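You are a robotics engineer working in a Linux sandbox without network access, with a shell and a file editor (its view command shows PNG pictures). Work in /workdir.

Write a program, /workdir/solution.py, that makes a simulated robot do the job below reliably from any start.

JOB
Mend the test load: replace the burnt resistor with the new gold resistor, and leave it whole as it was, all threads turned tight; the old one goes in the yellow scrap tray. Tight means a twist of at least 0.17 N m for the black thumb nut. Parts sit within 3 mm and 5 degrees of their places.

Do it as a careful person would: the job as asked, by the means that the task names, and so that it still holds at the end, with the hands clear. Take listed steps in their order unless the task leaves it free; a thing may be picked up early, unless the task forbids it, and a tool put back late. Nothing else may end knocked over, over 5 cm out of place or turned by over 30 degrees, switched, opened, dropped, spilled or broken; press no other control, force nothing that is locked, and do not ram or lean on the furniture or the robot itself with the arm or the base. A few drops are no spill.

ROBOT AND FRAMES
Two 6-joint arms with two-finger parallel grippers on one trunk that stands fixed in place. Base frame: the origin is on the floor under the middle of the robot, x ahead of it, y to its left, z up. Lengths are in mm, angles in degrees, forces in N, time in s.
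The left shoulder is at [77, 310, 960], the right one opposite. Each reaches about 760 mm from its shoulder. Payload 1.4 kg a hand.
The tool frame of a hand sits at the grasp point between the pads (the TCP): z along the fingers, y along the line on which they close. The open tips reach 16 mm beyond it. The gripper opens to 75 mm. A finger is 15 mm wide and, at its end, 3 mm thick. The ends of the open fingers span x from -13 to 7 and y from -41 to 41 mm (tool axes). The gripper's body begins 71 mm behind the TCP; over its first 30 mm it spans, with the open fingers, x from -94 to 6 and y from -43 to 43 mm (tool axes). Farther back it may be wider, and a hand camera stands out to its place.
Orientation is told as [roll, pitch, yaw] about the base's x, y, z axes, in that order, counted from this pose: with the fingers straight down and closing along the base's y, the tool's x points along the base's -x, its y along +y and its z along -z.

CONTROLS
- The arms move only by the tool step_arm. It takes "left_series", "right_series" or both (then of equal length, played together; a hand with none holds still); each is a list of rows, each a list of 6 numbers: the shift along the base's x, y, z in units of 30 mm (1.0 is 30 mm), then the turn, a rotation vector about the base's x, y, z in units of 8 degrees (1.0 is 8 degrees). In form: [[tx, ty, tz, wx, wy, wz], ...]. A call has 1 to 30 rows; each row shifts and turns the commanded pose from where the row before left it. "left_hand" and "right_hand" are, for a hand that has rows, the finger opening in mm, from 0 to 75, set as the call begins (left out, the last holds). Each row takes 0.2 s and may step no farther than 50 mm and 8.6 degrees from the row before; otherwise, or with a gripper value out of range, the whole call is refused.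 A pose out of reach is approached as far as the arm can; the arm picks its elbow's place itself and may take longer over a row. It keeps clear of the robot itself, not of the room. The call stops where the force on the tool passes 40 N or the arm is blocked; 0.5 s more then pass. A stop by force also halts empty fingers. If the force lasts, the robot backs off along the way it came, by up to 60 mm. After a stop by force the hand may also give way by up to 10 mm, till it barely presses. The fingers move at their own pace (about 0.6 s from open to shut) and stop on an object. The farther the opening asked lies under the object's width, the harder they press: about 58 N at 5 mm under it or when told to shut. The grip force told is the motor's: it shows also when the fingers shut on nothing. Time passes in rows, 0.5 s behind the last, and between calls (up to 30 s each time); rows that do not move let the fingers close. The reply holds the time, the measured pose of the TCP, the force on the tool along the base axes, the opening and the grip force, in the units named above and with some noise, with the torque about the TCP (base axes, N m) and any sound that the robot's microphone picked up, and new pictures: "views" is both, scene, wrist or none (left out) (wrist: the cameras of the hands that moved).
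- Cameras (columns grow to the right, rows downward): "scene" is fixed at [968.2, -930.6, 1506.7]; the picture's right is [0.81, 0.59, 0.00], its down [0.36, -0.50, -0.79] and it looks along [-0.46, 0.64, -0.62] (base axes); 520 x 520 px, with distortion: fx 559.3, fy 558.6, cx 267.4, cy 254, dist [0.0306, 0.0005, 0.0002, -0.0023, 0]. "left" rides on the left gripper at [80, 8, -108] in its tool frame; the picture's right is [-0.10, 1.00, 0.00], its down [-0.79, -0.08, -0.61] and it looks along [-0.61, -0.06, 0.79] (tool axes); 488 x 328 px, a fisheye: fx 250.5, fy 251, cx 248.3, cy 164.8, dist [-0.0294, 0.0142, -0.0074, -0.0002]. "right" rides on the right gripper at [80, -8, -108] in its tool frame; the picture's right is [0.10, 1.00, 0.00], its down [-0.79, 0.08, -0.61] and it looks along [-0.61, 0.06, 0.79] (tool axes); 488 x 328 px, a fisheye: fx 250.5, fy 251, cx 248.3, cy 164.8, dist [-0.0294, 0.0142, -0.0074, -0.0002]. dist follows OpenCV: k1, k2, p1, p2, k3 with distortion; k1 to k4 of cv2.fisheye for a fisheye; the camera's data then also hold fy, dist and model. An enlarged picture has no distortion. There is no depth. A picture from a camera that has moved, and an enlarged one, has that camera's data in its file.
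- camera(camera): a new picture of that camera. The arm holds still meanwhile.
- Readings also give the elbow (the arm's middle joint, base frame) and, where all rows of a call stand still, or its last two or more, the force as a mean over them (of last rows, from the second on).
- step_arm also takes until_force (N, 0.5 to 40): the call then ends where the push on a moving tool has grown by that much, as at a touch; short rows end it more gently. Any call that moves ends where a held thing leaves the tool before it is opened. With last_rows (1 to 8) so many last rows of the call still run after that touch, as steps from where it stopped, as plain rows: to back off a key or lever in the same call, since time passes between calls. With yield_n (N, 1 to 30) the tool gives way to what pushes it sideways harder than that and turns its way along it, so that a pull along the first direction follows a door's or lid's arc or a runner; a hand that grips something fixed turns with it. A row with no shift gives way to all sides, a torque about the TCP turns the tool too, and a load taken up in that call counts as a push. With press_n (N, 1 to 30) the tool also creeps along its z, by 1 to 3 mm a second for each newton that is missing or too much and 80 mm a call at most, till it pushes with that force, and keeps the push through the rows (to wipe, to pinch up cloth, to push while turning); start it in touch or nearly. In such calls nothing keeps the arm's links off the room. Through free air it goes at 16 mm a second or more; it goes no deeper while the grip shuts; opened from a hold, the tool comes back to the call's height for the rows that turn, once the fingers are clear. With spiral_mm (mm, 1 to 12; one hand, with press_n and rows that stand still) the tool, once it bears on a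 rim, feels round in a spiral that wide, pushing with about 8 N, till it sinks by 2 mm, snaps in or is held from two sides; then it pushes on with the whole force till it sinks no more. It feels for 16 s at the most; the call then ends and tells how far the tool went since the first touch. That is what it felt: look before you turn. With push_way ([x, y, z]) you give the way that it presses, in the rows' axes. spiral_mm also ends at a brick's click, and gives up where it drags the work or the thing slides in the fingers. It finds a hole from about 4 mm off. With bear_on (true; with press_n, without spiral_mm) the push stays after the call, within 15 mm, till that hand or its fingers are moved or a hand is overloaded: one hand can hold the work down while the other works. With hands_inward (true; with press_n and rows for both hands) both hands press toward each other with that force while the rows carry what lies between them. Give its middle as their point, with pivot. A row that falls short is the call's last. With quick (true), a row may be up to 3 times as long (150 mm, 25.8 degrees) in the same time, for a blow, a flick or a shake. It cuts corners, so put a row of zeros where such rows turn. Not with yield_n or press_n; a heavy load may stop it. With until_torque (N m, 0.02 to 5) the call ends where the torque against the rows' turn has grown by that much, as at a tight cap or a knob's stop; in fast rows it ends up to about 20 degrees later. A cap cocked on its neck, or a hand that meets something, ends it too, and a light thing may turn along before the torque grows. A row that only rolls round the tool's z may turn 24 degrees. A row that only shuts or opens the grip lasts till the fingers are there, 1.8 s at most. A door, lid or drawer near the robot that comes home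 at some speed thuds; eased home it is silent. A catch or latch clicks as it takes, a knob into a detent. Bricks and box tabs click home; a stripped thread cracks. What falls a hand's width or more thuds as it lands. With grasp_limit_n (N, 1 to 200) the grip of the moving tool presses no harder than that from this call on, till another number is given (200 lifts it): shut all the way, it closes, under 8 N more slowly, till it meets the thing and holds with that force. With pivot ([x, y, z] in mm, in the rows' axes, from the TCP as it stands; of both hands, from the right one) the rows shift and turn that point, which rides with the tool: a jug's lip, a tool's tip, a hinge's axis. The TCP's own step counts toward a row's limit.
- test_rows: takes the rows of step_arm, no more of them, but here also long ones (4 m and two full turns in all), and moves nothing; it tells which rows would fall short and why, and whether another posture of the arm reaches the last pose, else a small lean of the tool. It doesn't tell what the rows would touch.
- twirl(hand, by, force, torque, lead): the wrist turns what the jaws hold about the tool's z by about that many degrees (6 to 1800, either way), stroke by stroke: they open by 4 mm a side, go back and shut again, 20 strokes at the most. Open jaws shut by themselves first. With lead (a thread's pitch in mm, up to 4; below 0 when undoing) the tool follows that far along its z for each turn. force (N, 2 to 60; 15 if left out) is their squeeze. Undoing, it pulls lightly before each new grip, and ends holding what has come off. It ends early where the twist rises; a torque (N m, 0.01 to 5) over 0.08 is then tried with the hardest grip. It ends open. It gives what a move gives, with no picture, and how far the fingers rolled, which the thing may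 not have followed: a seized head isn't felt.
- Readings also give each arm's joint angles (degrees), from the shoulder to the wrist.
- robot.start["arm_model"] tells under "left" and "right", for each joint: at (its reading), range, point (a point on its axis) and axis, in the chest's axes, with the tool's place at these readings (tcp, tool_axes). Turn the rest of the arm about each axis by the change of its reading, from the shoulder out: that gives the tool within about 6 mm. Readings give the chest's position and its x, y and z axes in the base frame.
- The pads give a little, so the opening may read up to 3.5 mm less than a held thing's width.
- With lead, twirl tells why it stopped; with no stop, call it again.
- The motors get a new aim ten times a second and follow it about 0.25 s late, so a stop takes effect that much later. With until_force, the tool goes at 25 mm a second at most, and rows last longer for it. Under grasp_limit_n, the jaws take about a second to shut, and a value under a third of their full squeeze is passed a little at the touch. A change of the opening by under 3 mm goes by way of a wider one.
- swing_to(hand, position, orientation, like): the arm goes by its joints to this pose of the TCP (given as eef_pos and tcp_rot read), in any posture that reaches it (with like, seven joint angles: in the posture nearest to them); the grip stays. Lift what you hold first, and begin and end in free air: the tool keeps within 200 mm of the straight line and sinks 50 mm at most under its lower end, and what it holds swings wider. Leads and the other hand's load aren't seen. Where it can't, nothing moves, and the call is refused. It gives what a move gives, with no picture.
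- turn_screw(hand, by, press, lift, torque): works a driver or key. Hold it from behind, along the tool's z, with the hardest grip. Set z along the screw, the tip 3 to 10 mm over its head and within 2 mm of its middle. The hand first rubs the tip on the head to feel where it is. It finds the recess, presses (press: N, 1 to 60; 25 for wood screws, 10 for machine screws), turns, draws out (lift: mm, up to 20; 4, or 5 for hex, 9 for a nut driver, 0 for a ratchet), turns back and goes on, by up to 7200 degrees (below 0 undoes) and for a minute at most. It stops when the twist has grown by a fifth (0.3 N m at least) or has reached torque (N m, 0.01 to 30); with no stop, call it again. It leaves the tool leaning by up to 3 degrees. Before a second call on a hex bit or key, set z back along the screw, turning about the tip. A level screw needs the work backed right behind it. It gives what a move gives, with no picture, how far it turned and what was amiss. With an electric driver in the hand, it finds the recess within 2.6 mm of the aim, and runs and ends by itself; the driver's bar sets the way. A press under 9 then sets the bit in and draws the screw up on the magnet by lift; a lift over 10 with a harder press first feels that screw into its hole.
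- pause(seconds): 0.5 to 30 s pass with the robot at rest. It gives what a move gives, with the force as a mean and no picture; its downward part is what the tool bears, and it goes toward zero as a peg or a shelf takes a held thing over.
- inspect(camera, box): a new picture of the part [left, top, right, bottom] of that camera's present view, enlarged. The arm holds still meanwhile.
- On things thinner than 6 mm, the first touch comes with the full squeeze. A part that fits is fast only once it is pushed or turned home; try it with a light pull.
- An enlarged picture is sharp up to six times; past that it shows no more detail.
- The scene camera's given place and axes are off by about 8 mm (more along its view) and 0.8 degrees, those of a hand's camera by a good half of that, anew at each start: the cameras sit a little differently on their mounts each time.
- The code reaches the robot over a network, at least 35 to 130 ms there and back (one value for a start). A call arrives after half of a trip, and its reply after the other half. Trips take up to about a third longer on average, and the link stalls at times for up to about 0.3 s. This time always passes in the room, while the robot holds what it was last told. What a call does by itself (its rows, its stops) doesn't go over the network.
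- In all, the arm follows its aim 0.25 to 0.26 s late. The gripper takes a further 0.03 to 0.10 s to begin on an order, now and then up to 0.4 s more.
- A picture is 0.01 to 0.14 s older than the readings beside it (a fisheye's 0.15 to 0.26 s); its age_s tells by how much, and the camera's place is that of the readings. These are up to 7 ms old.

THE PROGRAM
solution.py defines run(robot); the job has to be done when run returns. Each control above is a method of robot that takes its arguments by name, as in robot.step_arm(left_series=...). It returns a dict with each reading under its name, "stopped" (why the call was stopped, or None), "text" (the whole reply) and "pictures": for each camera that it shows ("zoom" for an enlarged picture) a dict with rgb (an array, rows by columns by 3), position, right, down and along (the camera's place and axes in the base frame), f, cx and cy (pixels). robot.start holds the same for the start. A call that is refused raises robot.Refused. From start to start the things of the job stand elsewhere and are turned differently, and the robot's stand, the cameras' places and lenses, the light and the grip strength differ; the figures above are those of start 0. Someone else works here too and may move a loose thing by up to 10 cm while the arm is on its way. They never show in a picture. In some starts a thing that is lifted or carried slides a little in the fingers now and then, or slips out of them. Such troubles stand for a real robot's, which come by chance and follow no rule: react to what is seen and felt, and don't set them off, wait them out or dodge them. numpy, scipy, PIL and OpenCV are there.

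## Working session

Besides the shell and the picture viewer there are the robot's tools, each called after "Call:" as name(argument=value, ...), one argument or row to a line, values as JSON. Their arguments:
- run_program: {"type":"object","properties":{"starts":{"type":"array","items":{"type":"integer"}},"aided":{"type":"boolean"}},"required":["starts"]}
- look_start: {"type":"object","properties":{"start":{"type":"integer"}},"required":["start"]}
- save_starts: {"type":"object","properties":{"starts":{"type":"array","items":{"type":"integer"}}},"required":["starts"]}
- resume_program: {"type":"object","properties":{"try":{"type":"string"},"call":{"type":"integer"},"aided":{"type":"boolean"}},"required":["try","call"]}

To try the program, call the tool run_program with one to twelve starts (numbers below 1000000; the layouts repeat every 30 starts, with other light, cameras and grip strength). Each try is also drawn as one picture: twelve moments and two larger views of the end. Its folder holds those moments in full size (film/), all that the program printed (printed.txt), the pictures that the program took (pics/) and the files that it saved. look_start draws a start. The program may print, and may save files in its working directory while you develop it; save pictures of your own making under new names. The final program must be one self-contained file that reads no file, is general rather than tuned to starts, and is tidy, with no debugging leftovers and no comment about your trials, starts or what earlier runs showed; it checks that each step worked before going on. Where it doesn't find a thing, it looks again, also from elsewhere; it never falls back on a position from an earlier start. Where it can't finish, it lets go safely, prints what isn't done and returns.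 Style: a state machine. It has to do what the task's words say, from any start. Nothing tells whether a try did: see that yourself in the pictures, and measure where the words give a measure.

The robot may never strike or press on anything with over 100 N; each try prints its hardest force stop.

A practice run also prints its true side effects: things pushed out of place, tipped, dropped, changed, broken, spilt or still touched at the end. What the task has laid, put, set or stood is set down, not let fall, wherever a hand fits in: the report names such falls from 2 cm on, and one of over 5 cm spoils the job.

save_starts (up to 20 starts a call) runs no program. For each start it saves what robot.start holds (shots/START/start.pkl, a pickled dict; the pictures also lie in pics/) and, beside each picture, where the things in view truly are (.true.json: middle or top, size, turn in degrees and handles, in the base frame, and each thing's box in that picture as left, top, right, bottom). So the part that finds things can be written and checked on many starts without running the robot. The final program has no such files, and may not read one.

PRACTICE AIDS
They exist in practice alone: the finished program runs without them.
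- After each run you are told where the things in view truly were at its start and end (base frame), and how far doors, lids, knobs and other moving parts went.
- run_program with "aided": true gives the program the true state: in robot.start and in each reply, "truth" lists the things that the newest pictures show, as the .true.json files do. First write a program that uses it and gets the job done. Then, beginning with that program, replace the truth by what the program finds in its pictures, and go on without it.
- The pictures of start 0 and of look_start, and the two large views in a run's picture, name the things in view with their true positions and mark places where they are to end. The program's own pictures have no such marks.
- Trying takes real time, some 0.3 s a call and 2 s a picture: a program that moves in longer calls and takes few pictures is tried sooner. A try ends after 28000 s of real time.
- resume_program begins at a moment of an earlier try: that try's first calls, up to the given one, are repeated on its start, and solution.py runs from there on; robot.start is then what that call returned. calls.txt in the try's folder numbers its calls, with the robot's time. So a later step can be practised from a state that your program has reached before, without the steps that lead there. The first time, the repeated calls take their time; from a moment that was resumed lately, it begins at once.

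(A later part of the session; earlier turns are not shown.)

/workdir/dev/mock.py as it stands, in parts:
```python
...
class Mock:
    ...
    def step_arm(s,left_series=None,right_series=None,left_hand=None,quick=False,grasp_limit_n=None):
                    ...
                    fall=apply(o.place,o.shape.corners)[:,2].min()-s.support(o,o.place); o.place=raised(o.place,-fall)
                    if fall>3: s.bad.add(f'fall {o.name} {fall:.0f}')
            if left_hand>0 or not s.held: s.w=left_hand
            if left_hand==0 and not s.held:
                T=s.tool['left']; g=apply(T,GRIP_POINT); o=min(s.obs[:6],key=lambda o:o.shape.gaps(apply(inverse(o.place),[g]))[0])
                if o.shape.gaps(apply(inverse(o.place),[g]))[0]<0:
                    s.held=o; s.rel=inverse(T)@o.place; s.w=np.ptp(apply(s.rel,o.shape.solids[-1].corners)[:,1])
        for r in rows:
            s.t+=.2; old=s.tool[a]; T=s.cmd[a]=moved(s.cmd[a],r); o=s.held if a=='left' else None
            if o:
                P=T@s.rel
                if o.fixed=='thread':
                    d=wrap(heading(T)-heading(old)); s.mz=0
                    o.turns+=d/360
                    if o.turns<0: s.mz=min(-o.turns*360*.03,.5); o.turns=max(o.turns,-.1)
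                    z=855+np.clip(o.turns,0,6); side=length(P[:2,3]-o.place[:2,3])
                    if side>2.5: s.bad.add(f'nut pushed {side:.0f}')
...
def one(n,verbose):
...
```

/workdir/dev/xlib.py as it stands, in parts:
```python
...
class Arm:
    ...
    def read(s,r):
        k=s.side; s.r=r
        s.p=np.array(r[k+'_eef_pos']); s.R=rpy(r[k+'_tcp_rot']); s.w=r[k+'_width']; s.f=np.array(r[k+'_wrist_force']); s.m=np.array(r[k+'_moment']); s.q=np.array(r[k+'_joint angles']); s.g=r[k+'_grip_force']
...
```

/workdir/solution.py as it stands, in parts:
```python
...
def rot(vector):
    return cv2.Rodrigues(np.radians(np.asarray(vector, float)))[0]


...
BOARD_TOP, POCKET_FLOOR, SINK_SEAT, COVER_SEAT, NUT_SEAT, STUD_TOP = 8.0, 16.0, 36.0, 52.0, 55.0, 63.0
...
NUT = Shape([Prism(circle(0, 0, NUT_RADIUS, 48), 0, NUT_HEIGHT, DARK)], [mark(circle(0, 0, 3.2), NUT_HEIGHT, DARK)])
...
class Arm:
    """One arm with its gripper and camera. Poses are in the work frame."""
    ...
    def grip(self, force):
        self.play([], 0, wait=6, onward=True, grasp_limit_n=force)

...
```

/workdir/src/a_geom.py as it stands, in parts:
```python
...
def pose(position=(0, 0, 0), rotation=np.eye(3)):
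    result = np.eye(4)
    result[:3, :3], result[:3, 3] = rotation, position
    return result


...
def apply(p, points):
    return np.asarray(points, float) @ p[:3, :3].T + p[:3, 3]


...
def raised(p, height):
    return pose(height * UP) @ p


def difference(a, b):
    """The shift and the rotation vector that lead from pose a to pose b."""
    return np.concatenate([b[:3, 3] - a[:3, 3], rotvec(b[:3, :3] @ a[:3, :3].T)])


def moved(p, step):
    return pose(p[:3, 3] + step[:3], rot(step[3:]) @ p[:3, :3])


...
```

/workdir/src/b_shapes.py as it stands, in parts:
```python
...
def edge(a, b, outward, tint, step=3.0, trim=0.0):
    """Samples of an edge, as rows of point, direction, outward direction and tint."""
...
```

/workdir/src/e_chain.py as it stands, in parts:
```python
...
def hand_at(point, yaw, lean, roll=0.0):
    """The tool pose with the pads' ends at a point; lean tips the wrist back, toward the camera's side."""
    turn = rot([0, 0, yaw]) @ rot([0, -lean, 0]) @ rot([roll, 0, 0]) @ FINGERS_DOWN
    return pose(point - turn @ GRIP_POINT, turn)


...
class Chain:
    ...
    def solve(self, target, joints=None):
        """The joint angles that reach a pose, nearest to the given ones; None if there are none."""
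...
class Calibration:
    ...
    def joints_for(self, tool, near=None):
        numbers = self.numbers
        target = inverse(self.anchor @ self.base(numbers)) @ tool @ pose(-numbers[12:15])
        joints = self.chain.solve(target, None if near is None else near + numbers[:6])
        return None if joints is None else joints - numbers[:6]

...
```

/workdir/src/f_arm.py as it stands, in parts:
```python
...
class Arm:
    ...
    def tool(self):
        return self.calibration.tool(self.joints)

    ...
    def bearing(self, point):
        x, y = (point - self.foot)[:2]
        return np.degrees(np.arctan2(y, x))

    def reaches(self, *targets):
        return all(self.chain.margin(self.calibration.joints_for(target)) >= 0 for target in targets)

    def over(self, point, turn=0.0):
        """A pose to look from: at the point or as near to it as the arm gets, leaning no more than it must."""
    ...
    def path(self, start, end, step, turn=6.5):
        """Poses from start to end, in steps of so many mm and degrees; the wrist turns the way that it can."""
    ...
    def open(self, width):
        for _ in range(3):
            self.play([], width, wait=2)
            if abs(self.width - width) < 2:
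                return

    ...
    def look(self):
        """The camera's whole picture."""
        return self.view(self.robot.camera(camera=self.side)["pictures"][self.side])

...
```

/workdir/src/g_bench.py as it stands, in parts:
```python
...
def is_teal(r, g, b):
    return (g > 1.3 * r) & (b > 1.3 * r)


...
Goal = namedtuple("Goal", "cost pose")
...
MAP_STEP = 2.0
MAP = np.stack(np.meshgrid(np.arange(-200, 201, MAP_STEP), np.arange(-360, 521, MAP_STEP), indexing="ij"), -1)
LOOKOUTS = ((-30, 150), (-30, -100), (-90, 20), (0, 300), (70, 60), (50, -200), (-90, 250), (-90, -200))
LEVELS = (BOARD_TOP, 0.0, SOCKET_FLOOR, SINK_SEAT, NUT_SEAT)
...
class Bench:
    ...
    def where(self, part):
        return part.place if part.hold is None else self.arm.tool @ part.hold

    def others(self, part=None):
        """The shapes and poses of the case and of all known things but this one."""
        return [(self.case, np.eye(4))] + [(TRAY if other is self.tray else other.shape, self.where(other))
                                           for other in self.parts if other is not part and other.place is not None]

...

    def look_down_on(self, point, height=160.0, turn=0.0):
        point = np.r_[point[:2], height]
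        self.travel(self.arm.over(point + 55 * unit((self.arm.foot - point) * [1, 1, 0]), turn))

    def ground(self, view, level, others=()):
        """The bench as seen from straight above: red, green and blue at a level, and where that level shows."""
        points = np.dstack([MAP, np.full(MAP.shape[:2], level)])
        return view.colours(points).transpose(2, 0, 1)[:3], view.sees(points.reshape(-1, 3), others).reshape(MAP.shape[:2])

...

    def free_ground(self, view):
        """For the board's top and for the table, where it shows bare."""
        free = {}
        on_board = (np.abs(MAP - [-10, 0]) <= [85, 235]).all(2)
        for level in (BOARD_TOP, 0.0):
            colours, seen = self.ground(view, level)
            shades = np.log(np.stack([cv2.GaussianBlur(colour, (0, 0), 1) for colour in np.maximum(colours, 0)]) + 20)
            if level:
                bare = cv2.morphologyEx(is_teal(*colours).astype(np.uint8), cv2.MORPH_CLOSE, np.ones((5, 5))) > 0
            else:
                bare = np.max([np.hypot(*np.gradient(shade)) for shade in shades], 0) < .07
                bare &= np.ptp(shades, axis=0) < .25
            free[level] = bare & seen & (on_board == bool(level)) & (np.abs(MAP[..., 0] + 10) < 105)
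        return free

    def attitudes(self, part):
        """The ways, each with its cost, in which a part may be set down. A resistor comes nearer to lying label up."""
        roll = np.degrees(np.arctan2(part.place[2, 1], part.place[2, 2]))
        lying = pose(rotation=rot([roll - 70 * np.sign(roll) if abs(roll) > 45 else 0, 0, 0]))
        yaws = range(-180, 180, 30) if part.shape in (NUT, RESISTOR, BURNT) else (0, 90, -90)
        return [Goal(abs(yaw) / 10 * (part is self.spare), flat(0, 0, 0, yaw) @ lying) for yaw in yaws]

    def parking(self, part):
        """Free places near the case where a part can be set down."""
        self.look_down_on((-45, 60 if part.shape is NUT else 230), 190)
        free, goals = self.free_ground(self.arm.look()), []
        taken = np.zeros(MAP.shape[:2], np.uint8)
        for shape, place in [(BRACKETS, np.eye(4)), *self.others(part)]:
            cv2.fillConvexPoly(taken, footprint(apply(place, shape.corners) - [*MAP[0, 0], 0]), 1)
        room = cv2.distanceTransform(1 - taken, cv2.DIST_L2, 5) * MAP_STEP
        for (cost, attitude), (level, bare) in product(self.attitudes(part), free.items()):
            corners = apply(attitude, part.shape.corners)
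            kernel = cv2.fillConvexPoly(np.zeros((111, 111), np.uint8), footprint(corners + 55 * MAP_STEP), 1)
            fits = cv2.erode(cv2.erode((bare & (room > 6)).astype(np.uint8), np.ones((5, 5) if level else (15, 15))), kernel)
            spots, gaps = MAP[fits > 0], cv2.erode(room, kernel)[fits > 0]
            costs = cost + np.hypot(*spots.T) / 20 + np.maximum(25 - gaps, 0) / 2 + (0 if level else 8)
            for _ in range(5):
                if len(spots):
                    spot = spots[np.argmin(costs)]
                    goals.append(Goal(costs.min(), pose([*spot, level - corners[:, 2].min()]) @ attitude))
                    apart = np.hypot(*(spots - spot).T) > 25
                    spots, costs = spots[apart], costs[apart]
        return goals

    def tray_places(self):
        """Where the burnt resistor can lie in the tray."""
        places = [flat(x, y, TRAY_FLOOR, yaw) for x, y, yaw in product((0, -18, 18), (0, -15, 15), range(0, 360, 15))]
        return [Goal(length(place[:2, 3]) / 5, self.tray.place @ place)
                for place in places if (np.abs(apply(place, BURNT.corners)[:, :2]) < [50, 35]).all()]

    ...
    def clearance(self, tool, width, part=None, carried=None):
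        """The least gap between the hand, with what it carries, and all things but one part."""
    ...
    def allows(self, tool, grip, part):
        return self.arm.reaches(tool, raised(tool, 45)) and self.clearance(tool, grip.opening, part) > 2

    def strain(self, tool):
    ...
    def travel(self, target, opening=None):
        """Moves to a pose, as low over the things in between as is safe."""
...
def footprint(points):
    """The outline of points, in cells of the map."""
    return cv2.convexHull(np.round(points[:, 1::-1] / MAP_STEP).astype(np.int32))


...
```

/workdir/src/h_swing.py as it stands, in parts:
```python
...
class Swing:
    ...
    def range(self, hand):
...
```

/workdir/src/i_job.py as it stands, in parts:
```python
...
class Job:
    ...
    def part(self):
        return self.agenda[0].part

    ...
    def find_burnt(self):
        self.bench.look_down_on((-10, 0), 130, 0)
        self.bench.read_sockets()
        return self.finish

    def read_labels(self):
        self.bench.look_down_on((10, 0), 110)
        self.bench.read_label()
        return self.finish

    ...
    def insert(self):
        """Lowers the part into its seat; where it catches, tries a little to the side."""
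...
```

View /workdir/tmp/a.jpg

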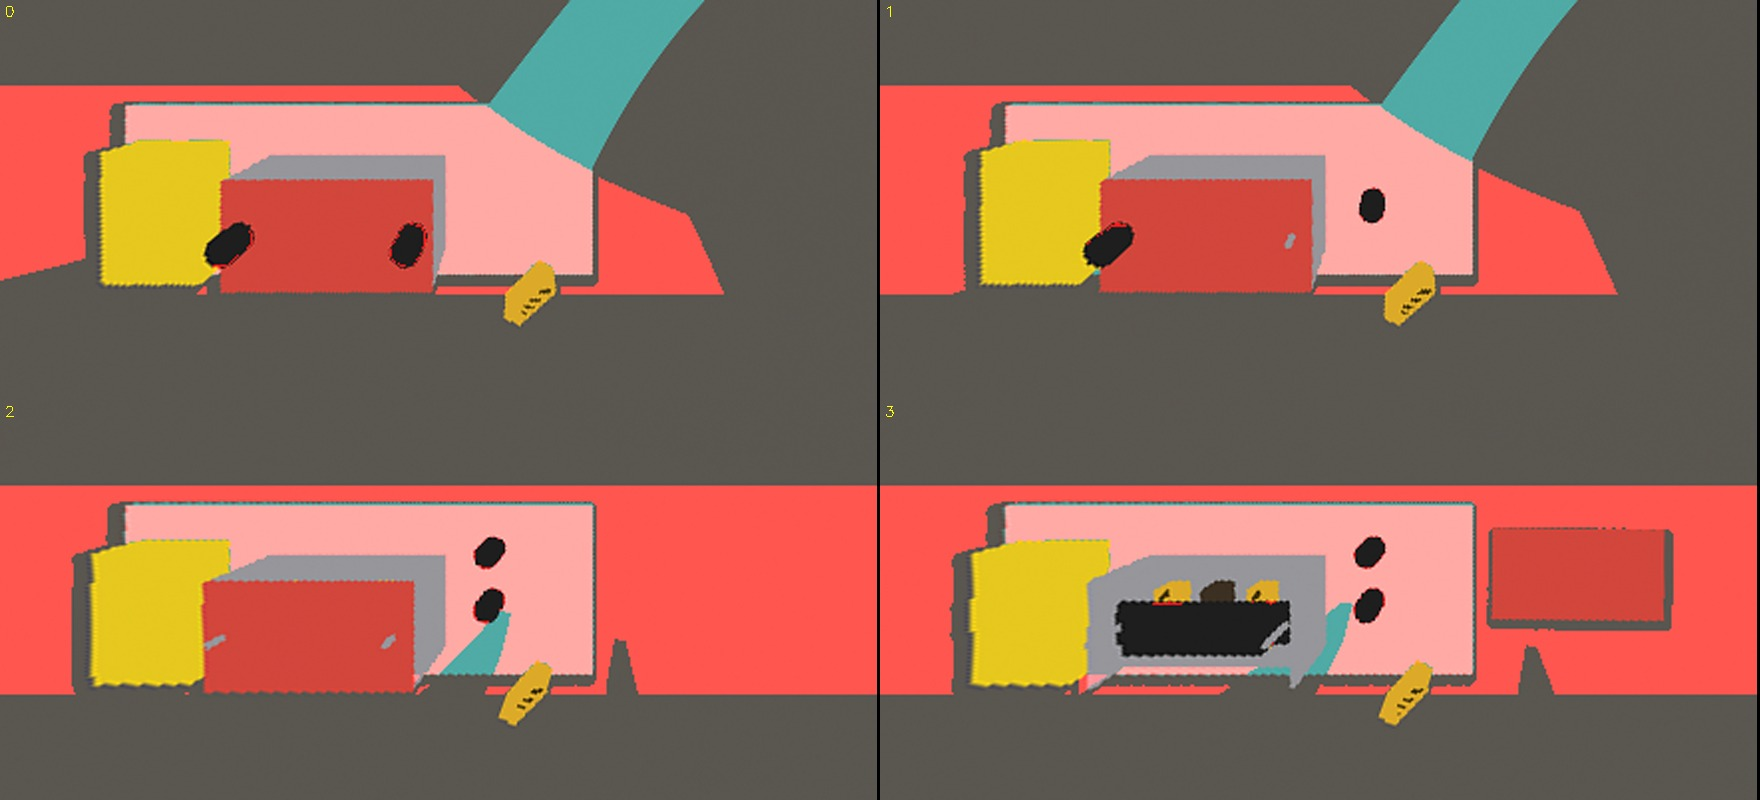

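```bash
cd /workdir && python - <<'E'
p='src/g_bench.py'; s=open(p).read()
old=s[s.index("    def look_down_on("):s.index("    def ground(self")]
new='''    def look_down_on(self, point, height=160.0, square=False):
        """Brings the camera over a point: facing away from the arm's foot, or square to the work frame."""
        point = np.r_[point[:2], height]
        yaw = 0.0 if square else self.arm.bearing(point)
        spot = point - 55 * rot([0, 0, yaw])[:, 0]
        empty = all(part.hold is None for part in self.parts)
        self.travel(self.arm.over(spot, yaw - self.arm.bearing(spot)), 0 if empty and square else None)

'''
s=s.replace(old,new)
old=s[s.index("    def free_ground("):s.index("    def attitudes(")]
new='''    def free_ground(self, view):
        """For the board's top and for the table, where a part may reach: bare ground, and a little over the board's edge."""
        colours, seen = self.ground(view, BOARD_TOP)
        teal = cv2.morphologyEx(is_teal(*colours).astype(np.uint8), cv2.MORPH_CLOSE, np.ones((5, 5))) > 0
        board = seen & np.where(OFF_BOARD < -6, teal, OFF_BOARD < 14)
        colours, seen = self.ground(view, 0.0)
        shades = np.log(np.stack([cv2.GaussianBlur(colour, (0, 0), 1) for colour in np.maximum(colours, 0)]) + 20)
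        plain = (np.max([np.hypot(*np.gradient(shade)) for shade in shades], 0) < .07) & (np.ptp(shades, axis=0) < .25)
        table = seen & plain & (OFF_BOARD > 0) & (np.abs(MAP[..., 0] + 10) < 105) & (MAP[..., 1] > 0)
        return {BOARD_TOP: cv2.erode(board.astype(np.uint8), np.ones((5, 5))) > 0,
                0.0: cv2.erode(table.astype(np.uint8), np.ones((13, 13))) > 0}

'''
s=s.replace(old,new)
old=s[s.index("    def parking(self"):s.index("    def tray_places(")]
new='''    def parking(self, part):
        """Free places near the case where a part can be set down."""
        self.look_down_on((-45, 90 if part.shape is NUT else 240), 190, square=True)
        free, goals = self.free_ground(self.arm.look()), []
        open_ground = np.ones(MAP.shape[:2], np.uint8)
        for shape, place in self.others(part)[1:]:
            cv2.fillConvexPoly(open_ground, footprint(apply(place, shape.corners)[:, :2] - MAP[0, 0]), 0)
        room = cv2.distanceTransform(open_ground, cv2.DIST_L2, 5) * MAP_STEP
        room[(np.abs(MAP) < [59, 104]).all(2)] = 0
        for (cost, attitude), (level, bare) in product(self.attitudes(part), free.items()):
            corners = apply(attitude, part.shape.corners)
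            kernel = cv2.fillConvexPoly(np.zeros((111, 111), np.uint8), footprint(corners[:, :2] + 55 * MAP_STEP), 1)
            gaps = cv2.erode(room * bare, kernel, borderValue=0)
            fits = (gaps > 8) & ((OFF_BOARD < -18) | (level == 0))
            spots = MAP[fits]
            costs = cost + np.hypot(*spots.T) / 20 + np.maximum(25 - gaps[fits], 0) / 2 + 8 * (level == 0)
            for _ in range(5):
                if len(spots):
                    spot = spots[np.argmin(costs)]
                    goals.append(Goal(costs.min(), pose([*spot, level - corners[:, 2].min()]) @ attitude))
                    apart = np.hypot(*(spots - spot).T) > 25
                    spots, costs = spots[apart], costs[apart]
        return goals

'''
s=s.replace(old,new)
s=s.replace("LOOKOUTS = ((-30","OFF_BOARD = (np.abs(MAP - [-10, 0]) - [85, 235]).max(2)\nLOOKOUTS = ((-30")
s=s.replace("np.arange(-360, 521, MAP_STEP)","np.arange(-360, 551, MAP_STEP)")
s=s.replace("np.round(points[:, 1::-1] / MAP_STEP)","np.round(points[:, ::-1] / MAP_STEP)")
s=s.replace('''        return self.arm.reaches(tool, raised(tool, 45)) and self.clearance(tool, grip.opening, part) > 2
''','''        """Whether the hand can come down to a pose, with its fingers open."""
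        return self.arm.reaches(tool, raised(tool, 45)) and self.clearance(raised(tool, 3), grip.opening, part) > 2.5
''')
open(p,'w').write(s)
p='src/i_job.py'; s=open(p).read()
s=s.replace("self.bench.look_down_on((-10, 0), 130, 0)","self.bench.look_down_on((-10, 0), 130, square=True)").replace("self.bench.look_down_on((10, 0), 110)","self.bench.look_down_on((10, 0), 110, square=True)")
open(p,'w').write(s)
p='dev/mock.py'; s=open(p).read()
s=s.replace("old=s.tool[a]; T=s.cmd[a]=moved(s.cmd[a],r); o=","old=s.tool[a]; s.cmd[a]=moved(s.cmd[a],r); qc=s.ch[a].solve(s.cmd[a],s.q[a]); T=s.ch[a].place(np.clip(s.q[a],qc-JOINT_DRAG*.9,qc+JOINT_DRAG*.9)); o=")
open(p,'w').write(s)
E
(timeout 570 python dev/mock.py 0 1 2 3 4 5 6 7 8 9 > tmp/m1.txt 2>&1 & timeout 570 python dev/mock.py 10 13 14 16 18 23 24 25 28 29 > tmp/m2.txt 2>&1; wait); cat tmp/m1.txt tmp/m2.txt | cut -c1-330 | uniq
```

```text
Traceback (most recent call last):
  File "/workdir/dev/mock.py", line 142, in one
    try: job.run()
         ~~~~~~~^^
  File "/workdir/src/i_job.py", line 41, in run
    state = state()
  File "/workdir/src/i_job.py", line 406, in give_up
    choice = self.bench.choose(part, [self.way._replace(hold=part.hold)], self.bench.parking(part))
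                                                                          ~~~~~~~~~~~~~~~~~~^^^^^^
  File "/workdir/src/g_bench.py", line 277, in parking
    self.look_down_on((-45, 90 if part.shape is NUT else 240), 190, square=True)
    ~~~~~~~~~~~~~~~~~^^^^^^^^^^^^^^^^^^^^^^^^^^^^^^^^^^^^^^^^^^^^^^^^^^^^^^^^^^^
  File "/workdir/src/g_bench.py", line 163, in look_down_on
    self.travel(self.arm.over(spot, yaw - self.arm.bearing(spot)), 0 if empty and square else None)
    ~~~~~~~~~~~^^^^^^^^^^^^^^^^^^^^^^^^^^^^^^^^^^^^^^^^^^^^^^^^^^^^^^^^^^^^^^^^^^^^^^^^^^^^^^^^^^^^
  File "/workdir/src/g_bench.py", line 351, in travel
    arm.go(*corners, target, opening=opening)
    ~~~~~~^^^^^^^^^^^^^^^^^^^^^^^^^^^^^^^^^^^
  File "/workdir/src/f_arm.py", line 93, in go
    wanted = self.play(sum(legs, []), **options)
  File "/workdir/src/f_arm.py", line 70, in play
    reply = self.robot.step_arm(**{self.side + "_series": rows[first:first + 30]}, **options)
  File "/workdir/dev/mock.py", line 46, in step_arm
    if length(r[:3])>50*(3 if quick else 1) or length(r[3:])>8.6*(3 if quick else 1): raise Exception(f'row too long {r}')
                                                                                      ^^^^^^^^^^^^^^^^^^^^^^^^^^^^^^^^^^^^
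Exception: row too long [-15.39  41.05  30.62   0.88   1.93   0.42]
Could not fit the new resistor: the arm did not get where it was sent
0 calls 392 pics 88 t 507 cpu 19 set() (np.float64(3.1), 'case', 296) spare [-1.1 12.8 58. ] 0 nuts [np.float64(6.0), np.float64(6.0)]
    left >[  0 126]-30/[-10  20] right>[ 50 126]-30/[-23  36] cover>[ -8 340]0/[ 0 22] heat >[  0 472]90/[ 0 22] burnt>[   0 -175]-45/[-45  38] new r>[0 0]0/[ 0 29]
Could not fit the new resistor: the arm did not get where it was sent
Not done: fit the new resistor; fit the heat sink; fit the cover; fit the left thumb nut; fit the right thumb nut; take the hand clear
1 calls 391 pics 89 t 524 cpu 22 {'table'} (np.float64(-5.8), 'case', 370) spare [-41.7  12.2   8. ] 0 nuts [np.float64(6.0), np.float64(6.0)]
    left >[  0 126]-60/[-19  20] right>[ 50 126]-30/[-30  36] cover>[  0 340]0/[ 0 22] heat >[-84 332]0/[-90  22] burnt>[ -18 -175]-60/[-60  38] new r>[-66 112]0/[-90  29] new r>[0 0]0/[ 0 22]
Not done: fit the new resistor; fit the heat sink; fit the cover; fit the left thumb nut; fit the right thumb nut; take the hand clear
2 calls 1203 pics 237 t 1382 cpu 62 set() (np.float64(2.1), 'case', 286) spare [-70.3 -38.1   8. ] -90 nuts [np.float64(6.0), np.float64(6.0)]
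    left >[  0 126]-30/[-13  20] right>[ 50 126]-30/[-27  24] cover>[ -2 340]0/[ 0 22] heat >[  0 472]90/[ 0 22] burnt>[ -18 -175]-60/[-60  29] new r>[-68   0]-90/[ 0 22] new r>[-68  60]-90/[ 0 22] new r>[-68 -18]-90/[ 0 22] new r>[-68  42]-90/[ 0 22] new r>[-68 -38]-90/[ 0 22] new r>[-68  24]-90/[ 0 22] new r>[-68 -56]-90/[ 0 2
Could not fit the new resistor: the arm did not get where it was sent
Not done: fit the new resistor; fit the heat sink; fit the cover; fit the left thumb nut; fit the right thumb nut; take the hand clear
3 calls 413 pics 94 t 537 cpu 19 set() (np.float64(-6.7), 'gold', 397) spare [-1.  34.8  8. ] 0 nuts [np.float64(6.01), np.float64(6.02)]
    left >[  0 126]-90/[-10  20] right>[-76 110]-60/[-18  20] cover>[  0 340]0/[ 0 22] heat >[-84 332]0/[ 90 -32] burnt>[   0 -175]-45/[-45  22] new r>[-76 -76]90/[-90  22] new r>[-32 164]30/[-60  22] new r>[0 0]0/[ 0 22]
Could not fit the new resistor: the arm did not get where it was sent
Not done: fit the new resistor; fit the heat sink; fit the cover; fit the left thumb nut; fit the right thumb nut; take the hand clear
4 calls 388 pics 88 t 503 cpu 19 {'fall spare 9'} (np.float64(-2.5), 'case', 366) spare [-34.3 -27.2   8. ] 0 nuts [np.float64(6.02), np.float64(6.0)]
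    left >[  0 126]-60/[ 0 20] right>[ 50 126]-30/[ 4 24] cover>[ 26 340]0/[ 0 22] heat >[-64 332]0/[ 90 -10] burnt>[   0 -175]-30/[-30  29] new r>[-68 108]30/[-60  22] new r>[0 0]0/[ 0 22]
Could not fit the new resistor: the arm did not get where it was sent
Not done: fit the new resistor; fit the heat sink; fit the cover; fit the left thumb nut; fit the right thumb nut; take the hand clear
5 calls 394 pics 86 t 519 cpu 20 {'table'} (np.float64(-6.2), 'case', 373) spare [-45.4  -9.6   8. ] 0 nuts [np.float64(6.0), np.float64(6.0)]
    left >[  0 126]-60/[-6 20] right>[-50 126]-30/[-11  28] cover>[  0 340]0/[ 0 22] heat >[-84 332]0/[ 90 -10] burnt>[   0 -175]-45/[-45  29] new r>[  0 172]0/[90 15] new r>[0 0]0/[ 0 22]
Could not fit the heat sink: the arm did not get where it was sent
Could not fit the heat sink: a pose on the way is out of reach
Not done: fit the heat sink; fit the cover; fit the left thumb nut; fit the right thumb nut; take the hand clear
6 calls 377 pics 89 t 501 cpu 17 {'fall sink 30'} (np.float64(2.1), 'case', 332) spare [ 0.7  1.  16. ] 0 nuts [np.float64(6.0), np.float64(6.05)]
    left >[  0 126]-90/[-11  20] right>[-76 112]-60/[-19  20] cover>[  0 340]0/[ 0 22] heat >[  0 472]90/[ 0 22] burnt>[   0 -175]-45/[-45  22] new r>[0 0]0/[ 0 22] heat >[0 0]0/[-90  22]
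Could not fit the new resistor: the arm did not get where it was sent
Not done: fit the new resistor; fit the heat sink; fit the cover; fit the left thumb nut; fit the right thumb nut; take the hand clear
7 calls 416 pics 95 t 530 cpu 14 {'fall spare 205'} (np.float64(2.0), 'spare', 342) spare [-141.7  217.6    0. ] 0 nuts [np.float64(6.0), np.float64(6.06)]
    left >[ 12 126]-60/[-13  20] right>[ -76 -112]-60/[-47  28] cover>[  0 340]0/[ 0 22] heat >[-12 182]90/[ 0 22] burnt>[  46 -155]-51/[-51  38] new r>[0 0]0/[ 0 22] new r>[0 0]0/[ 0 22]
Could not fit the new resistor: there is no way to take hold of the new resistor
Not done: fit the new resistor; fit the heat sink; fit the cover; fit the left thumb nut; fit the right thumb nut; take the hand clear
8 calls 315 pics 79 t 438 cpu 23 set() (np.float64(2.3), 'case', 259) spare [-128.   -38.5    9. ] -93 nuts [np.float64(6.02), np.float64(6.02)]
    left >[  0 126]-90/[-13  20] right>[ 50 126]-60/[-2 20] cover>[  0 340]0/[ 0 22] heat >[-12 182]90/[ 0 22] burnt>[   0 -175]-45/[-45  22]
Could not fit the new resistor: the arm did not get where it was sent
Could not fit the new resistor: a pose on the way is out of reach
Not done: fit the new resistor; fit the heat sink; fit the cover; fit the left thumb nut; fit the right thumb nut; take the hand clear
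9 calls 363 pics 85 t 485 cpu 15 set() (np.float64(-1.8), 'case', 362) spare [-24.  104.5   8. ] 0 nuts [np.float64(6.0), np.float64(6.06)]
    left >[  0 126]-60/[-20  20] right>[ 50 126]-30/[-23  36] cover>[-54 340]0/[ 0 22] heat >[-14 182]90/[ 0 22] burnt>[   0 -175]-45/[-45  38] new r>[0 0]0/[ 0 22]
Could not fit the heat sink: the arm did not get where it was sent
Not done: fit the heat sink; fit the cover; fit the left thumb nut; fit the right thumb nut; take the hand clear
10 calls 379 pics 89 t 495 cpu 19 set() (np.float64(-7.4), 'spare', 364) spare [-0.2 -0.4 16.1] 0 nuts [np.float64(6.0), np.float64(6.01)]
    left >[  0 126]-90/[-13  20] right>[ 50 126]-60/[-12  20] cover>[ 16 342]0/[ 0 22] heat >[  4 174]90/[ 0 22] burnt>[   0 -175]-45/[-45  22] new r>[0 0]0/[ 0 15] heat >[0 0]0/[-90  22]
Could not fit the new resistor: the arm did not get where it was sent
Not done: fit the new resistor; fit the heat sink; fit the cover; fit the left thumb nut; fit the right thumb nut; take the hand clear
13 calls 446 pics 88 t 563 cpu 20 {'fall spare 6'} (np.float64(-1.6), 'case', 345) spare [-151.3  242.     0. ] 0 nuts [np.float64(6.02), np.float64(6.0)]
    left >[  0 126]-60/[-4 20] right>[-50 126]-30/[-19  24] cover>[  0 340]0/[ 0 22] heat >[  0 472]90/[ 0 22] burnt>[  -7 -164]-52/[-52  29] new r>[0 0]0/[ 0 22]
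Could not fit the heat sink: the arm did not get where it was sent
Not done: fit the heat sink; fit the cover; fit the left thumb nut; fit the right thumb nut; take the hand clear
14 calls 383 pics 91 t 491 cpu 19 {'fall sink 18'} (np.float64(-6.7), 'spare', 368) spare [-0.2  0.1 16.1] 0 nuts [np.float64(6.01), np.float64(6.01)]
    left >[  0 126]-90/[-13  20] right>[ 50 126]-60/[-12  20] cover>[  0 340]0/[ 0 22] heat >[-12 182]90/[ 0 22] burnt>[   0 -175]-45/[-45  22] new r>[0 0]0/[0 8] heat >[0 0]0/[-90  22]
Could not fit the new resistor: there is no way to take hold of the new resistor
Not done: fit the new resistor; fit the heat sink; fit the cover; fit the left thumb nut; fit the right thumb nut; take the hand clear
16 calls 349 pics 88 t 469 cpu 24 set() (np.float64(2.2), 'cover', 196) spare [ 92.1 -31.    5.2] 38 nuts [np.float64(6.02), np.float64(6.06)]
    left >[  0 126]-60/[ 0 20] right>[ 50 126]-30/[ 4 24] cover>[ 26 340]0/[ 0 22] heat >[-64 332]0/[ 90 -10] burnt>[   0 -175]-30/[-30  29]
Could not move the right hand out of the way: a pose on the way is out of reach
Not done: move the right hand out of the way; find the case; calibrate hand and camera; find the scrap tray and the new resistor; take off the left thumb nut; take off the right thumb nut; take off the cover; find the burnt resistor; take out the heat sink; read the labels; put the burnt resistor in the scrap tray; fit the new r
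18 calls 7 pics 0 t 6 cpu 0 set() (99, '') spare [ 10.9 250.8   9. ] -128 nuts [0, 0]
    
Could not calibrate hand and camera: no place to look from is in reach
Not done: calibrate hand and camera; find the scrap tray and the new resistor; take off the left thumb nut; take off the right thumb nut; take off the cover; find the burnt resistor; take out the heat sink; read the labels; put the burnt resistor in the scrap tray; fit the new resistor; fit the heat sink; fit the cover; fit the 
23 calls 22 pics 7 t 16 cpu 1 set() (99, '') spare [-97.4 114.    7.3] -160 nuts [0, 0]
    
Traceback (most recent call last):
  File "/workdir/dev/mock.py", line 142, in one
    try: job.run()
         ~~~~~~~^^
  File "/workdir/src/i_job.py", line 41, in run
    state = state()
  File "/workdir/src/i_job.py", line 267, in insert
    self.align(pose([*nudge, part.entry + 4]) @ self.goal)
    ~~~~~~~~~~^^^^^^^^^^^^^^^^^^^^^^^^^^^^^^^^^^^^^^^^^^^^
  File "/workdir/src/i_job.py", line 260, in align
    self.arm.go(raised(target, min(higher, 6)) @ inverse(part.hold), step=6)
    ~~~~~~~~~~~^^^^^^^^^^^^^^^^^^^^^^^^^^^^^^^^^^^^^^^^^^^^^^^^^^^^^^^^^^^^^
  File "/workdir/src/f_arm.py", line 93, in go
    wanted = self.play(sum(legs, []), **options)
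  File "/workdir/src/f_arm.py", line 70, in play
    reply = self.robot.step_arm(**{self.side + "_series": rows[first:first + 30]}, **options)
  File "/workdir/dev/mock.py", line 46, in step_arm
    if length(r[:3])>50*(3 if quick else 1) or length(r[3:])>8.6*(3 if quick else 1): raise Exception(f'row too long {r}')
                                                                                      ^^^^^^^^^^^^^^^^^^^^^^^^^^^^^^^^^^^^
Exception: row too long [-10.89   2.89 -51.28  -0.18   1.9    0.28]
24 calls 346 pics 85 t 463 cpu 18 set() (np.float64(-3.7), 'case', 340) spare [-2.7  1.6 16.3] 0 nuts [np.float64(6.0), np.float64(6.0)]
    left >[  0 126]-60/[-20  20] right>[ 50 126]-30/[-23  36] cover>[ 26 420]0/[ 0 22] heat >[ -8 182]90/[ 0 22] burnt>[   0 -175]-45/[-45  38] new r>[0 0]0/[ 0 22]
Could not fit the new resistor: the arm did not get where it was sent
Not done: fit the new resistor; fit the heat sink; fit the cover; fit the left thumb nut; fit the right thumb nut; take the hand clear
25 calls 441 pics 97 t 564 cpu 25 set() (np.float64(-5.8), 'case', 421) spare [-31.1   5.8   8. ] 0 nuts [np.float64(6.02), np.float64(6.0)]
    left >[  0 126]-60/[-6 20] right>[ 50 126]-30/[-1 32] cover>[  0 340]0/[ 0 22] heat >[-84 332]0/[ 90 -10] burnt>[   0 -175]-45/[-45  29] new r>[-58 132]120/[-60  22] new r>[-46 176]120/[-60  22] new r>[-68 108]30/[-60  22] new r>[0 0]0/[ 0 22]
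Could not fit the new resistor: the arm did not get where it was sent
Not done: fit the new resistor; fit the heat sink; fit the cover; fit the left thumb nut; fit the right thumb nut; take the hand clear
28 calls 452 pics 88 t 561 cpu 20 {'table'} (np.float64(-4.0), 'board', 449) spare [-63.3 230.7   8. ] 0 nuts [np.float64(6.02), np.float64(6.0)]
    left >[  0 126]-60/[-4 20] right>[-50 126]-30/[-19  24] cover>[  0 340]0/[ 0 22] heat >[-16 182]90/[ 0 22] burnt>[ -18 -175]-45/[-45  29] new r>[0 0]0/[ 0 22]
Could not fit the heat sink: the arm did not get where it was sent
Not done: fit the heat sink; fit the cover; fit the left thumb nut; fit the right thumb nut; take the hand clear
29 calls 437 pics 95 t 552 cpu 21 {'fall sink 224'} (np.float64(-1.9), 'case', 317) spare [ 0.2 -0.4 16. ] 0 nuts [np.float64(6.02), np.float64(6.02)]
    left >[ 20 126]-90/[-5 20] right>[-76  26]-90/[-27  20] cover>[-14 302]90/[90 22] heat >[-24 186]90/[ 0 22] burnt>[   0 -175]-45/[-45  22] new r>[0 0]0/[-90   8] heat >[0 0]0/[-90  22]
```

```bash
cd /workdir && cat > tmp/t1.py <<'E'
import sys; sys.path.insert(0,'/workdir/dev')
from mock import *
oo=Arm.over
def ov(self,point,turn=0.):
    try: return oo(self,point,turn)
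    except Setback:
        print(point,turn,self.chain.zero,self.calibration.numbers,[self.calibration.joints_for(hand_at(point,self.bearing(point)+turn,l)) for l in(8,16,24)]); sys.exit()
Arm.over=ov
op=Arm.play
def pl(self,path,*a,**k):
    r=op(self,path,*a,**k)
    if lib.M.n>330 and path: print(lib.M.n,sys._getframe(1).f_code.co_name,sys._getframe(2).f_code.co_name,difference(path[-1],self.tool),self.command-self.joints,difference(self.chain.place(self.command),lib.M.cmd['left'])[:3])
    if lib.M.n>362: sys.exit()
    return r
Arm.play=pl
one(int(sys.argv[1]),False)
E
python tmp/t1.py 23; python tmp/t1.py 0
```

```text
[-10.  60. 135.] -45 [41.58 12.87 79.23 88.05 90.27 41.12] [-0.05 -0.01 -0.02  0.02 -0.01 -0.08 -0.2  -0.58  0.35  0.04  0.04  0.04  0.01  0.02 -0.01 -0.   -0.01  0.  ] [array([ 36.81,  34.19,  66.96,  73.  ,  84.54, 316.91]), array([ 34.37,  27.8 ,  76.91,  63.99,  78.61, 315.32]), array([ 31.72,  22.32,  85.85,  55.4 ,  72.28, 314.12])]
331 feel grasp [-0.06  0.64  1.06 -0.04 -0.02  0.  ] [-0.14  0.19  0.18 -0.31  0.19 -0.22] [0.06 0.01 0.11]
333 feel lift [ 0.07  1.13  1.58  0.02 -0.05  0.01] [-0.16 -0.11 -0.27  0.41 -0.14 -0.34] [0.06 0.01 0.11]
334 feel lift [ 0.05  1.14  1.56  0.02 -0.05  0.01] [ 0.07 -0.11 -0.27  0.41 -0.14  0.07] [0.06 0.01 0.11]
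335 feel lift [ 0.04  1.14  1.57  0.02 -0.05  0.01] [ 0.08 -0.11 -0.27  0.41 -0.14  0.07] [0.06 0.01 0.11]
336 go lift [ 0.07  1.15  1.67  0.02 -0.06  0.01] [-0.16 -0.11 -0.18  0.34 -0.14 -0.34] [0.06 0.01 0.11]
338 go travel [-0.19  0.69  0.41  0.03  0.    0.07] [ 0.13 -0.09  0.23 -0.34  0.24  0.15] [-0.02 -0.11 -0.19]
341 go align [-0.29  1.35  2.56 -0.09 -0.01 -0.02] [-0.14 -0.12  0.24 -0.38 -0.29 -0.28] [ 0.04 -0.01  0.3 ]
344 go align [-0.24  3.52  4.53  0.02 -0.01 -0.05] [-0.14 -0.15  0.24 -0.39 -0.33 -0.27] [0.09 0.2  0.06]
347 go align [-0.78  6.71  8.96  0.   -0.01 -0.02] [-0.16 -0.17  0.25 -0.4  -0.34 -0.33] [-0.02  0.04 -0.02]
350 go align [-1.68 13.5  18.1   0.    0.01 -0.  ] [-0.17 -0.17  0.26 -0.41 -0.35 -0.35] [-0.06 -0.01 -0.04]
Could not fit the new resistor: the arm did not get where it was sent
351 relax recover [-2.11 14.19 18.7   0.05  0.07 -0.  ] [-0.17 -0.17  0.25  0.32 -0.35 -0.35] [-0.06 -0.01 -0.04]
352 feel recover [-2.33 14.75 19.49  0.05  0.07 -0.  ] [-0.17 -0.17  0.25  0.32 -0.35 -0.35] [-0.06 -0.01 -0.04]
353 feel recover [-2.18 14.66 19.86  0.02  0.03 -0.  ] [ 0.02 -0.17 -0.2   0.32  0.02  0.02] [-0.06 -0.01 -0.04]
354 feel recover [-2.21 14.71 19.97  0.02  0.02 -0.  ] [ 0.01 -0.17 -0.2   0.32  0.02  0.02] [-0.06 -0.01 -0.04]
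355 feel recover [-2.24 14.76 20.05  0.02  0.02 -0.  ] [ 0.01 -0.17 -0.2   0.32  0.01  0.01] [-0.06 -0.01 -0.04]
357 go travel [-1.8  13.75 18.51  0.    0.01 -0.  ] [-0.17 -0.17  0.26 -0.41 -0.35 -0.35] [-0.06 -0.01 -0.04]
Could not fit the new resistor: the arm did not get where it was sent
358 relax recover [-2.25 14.45 19.12  0.05  0.07 -0.  ] [-0.17 -0.17  0.25  0.32 -0.35 -0.35] [-0.06 -0.01 -0.04]
359 feel recover [-2.58 15.1  19.77  0.07  0.09 -0.  ] [-0.17 -0.17 -0.17  0.32 -0.35 -0.35] [-0.06 -0.01 -0.04]
360 feel recover [-2.31 14.93 20.29  0.02  0.03 -0.  ] [ 0.02 -0.17 -0.2   0.32  0.02  0.02] [-0.06 -0.01 -0.04]
361 feel recover [-2.36 14.99 20.4   0.02  0.02 -0.  ] [ 0.01 -0.17 -0.2   0.32  0.01  0.02] [-0.06 -0.01 -0.04]
362 feel recover [-2.4  15.04 20.49  0.02  0.02 -0.  ] [ 0.01 -0.17 -0.2   0.32  0.01  0.01] [-0.06 -0.01 -0.04]
364 go travel [-1.81 13.75 18.51  0.    0.01 -0.  ] [-0.17 -0.17  0.26 -0.41 -0.35 -0.35] [-0.06 -0.01 -0.04]
```

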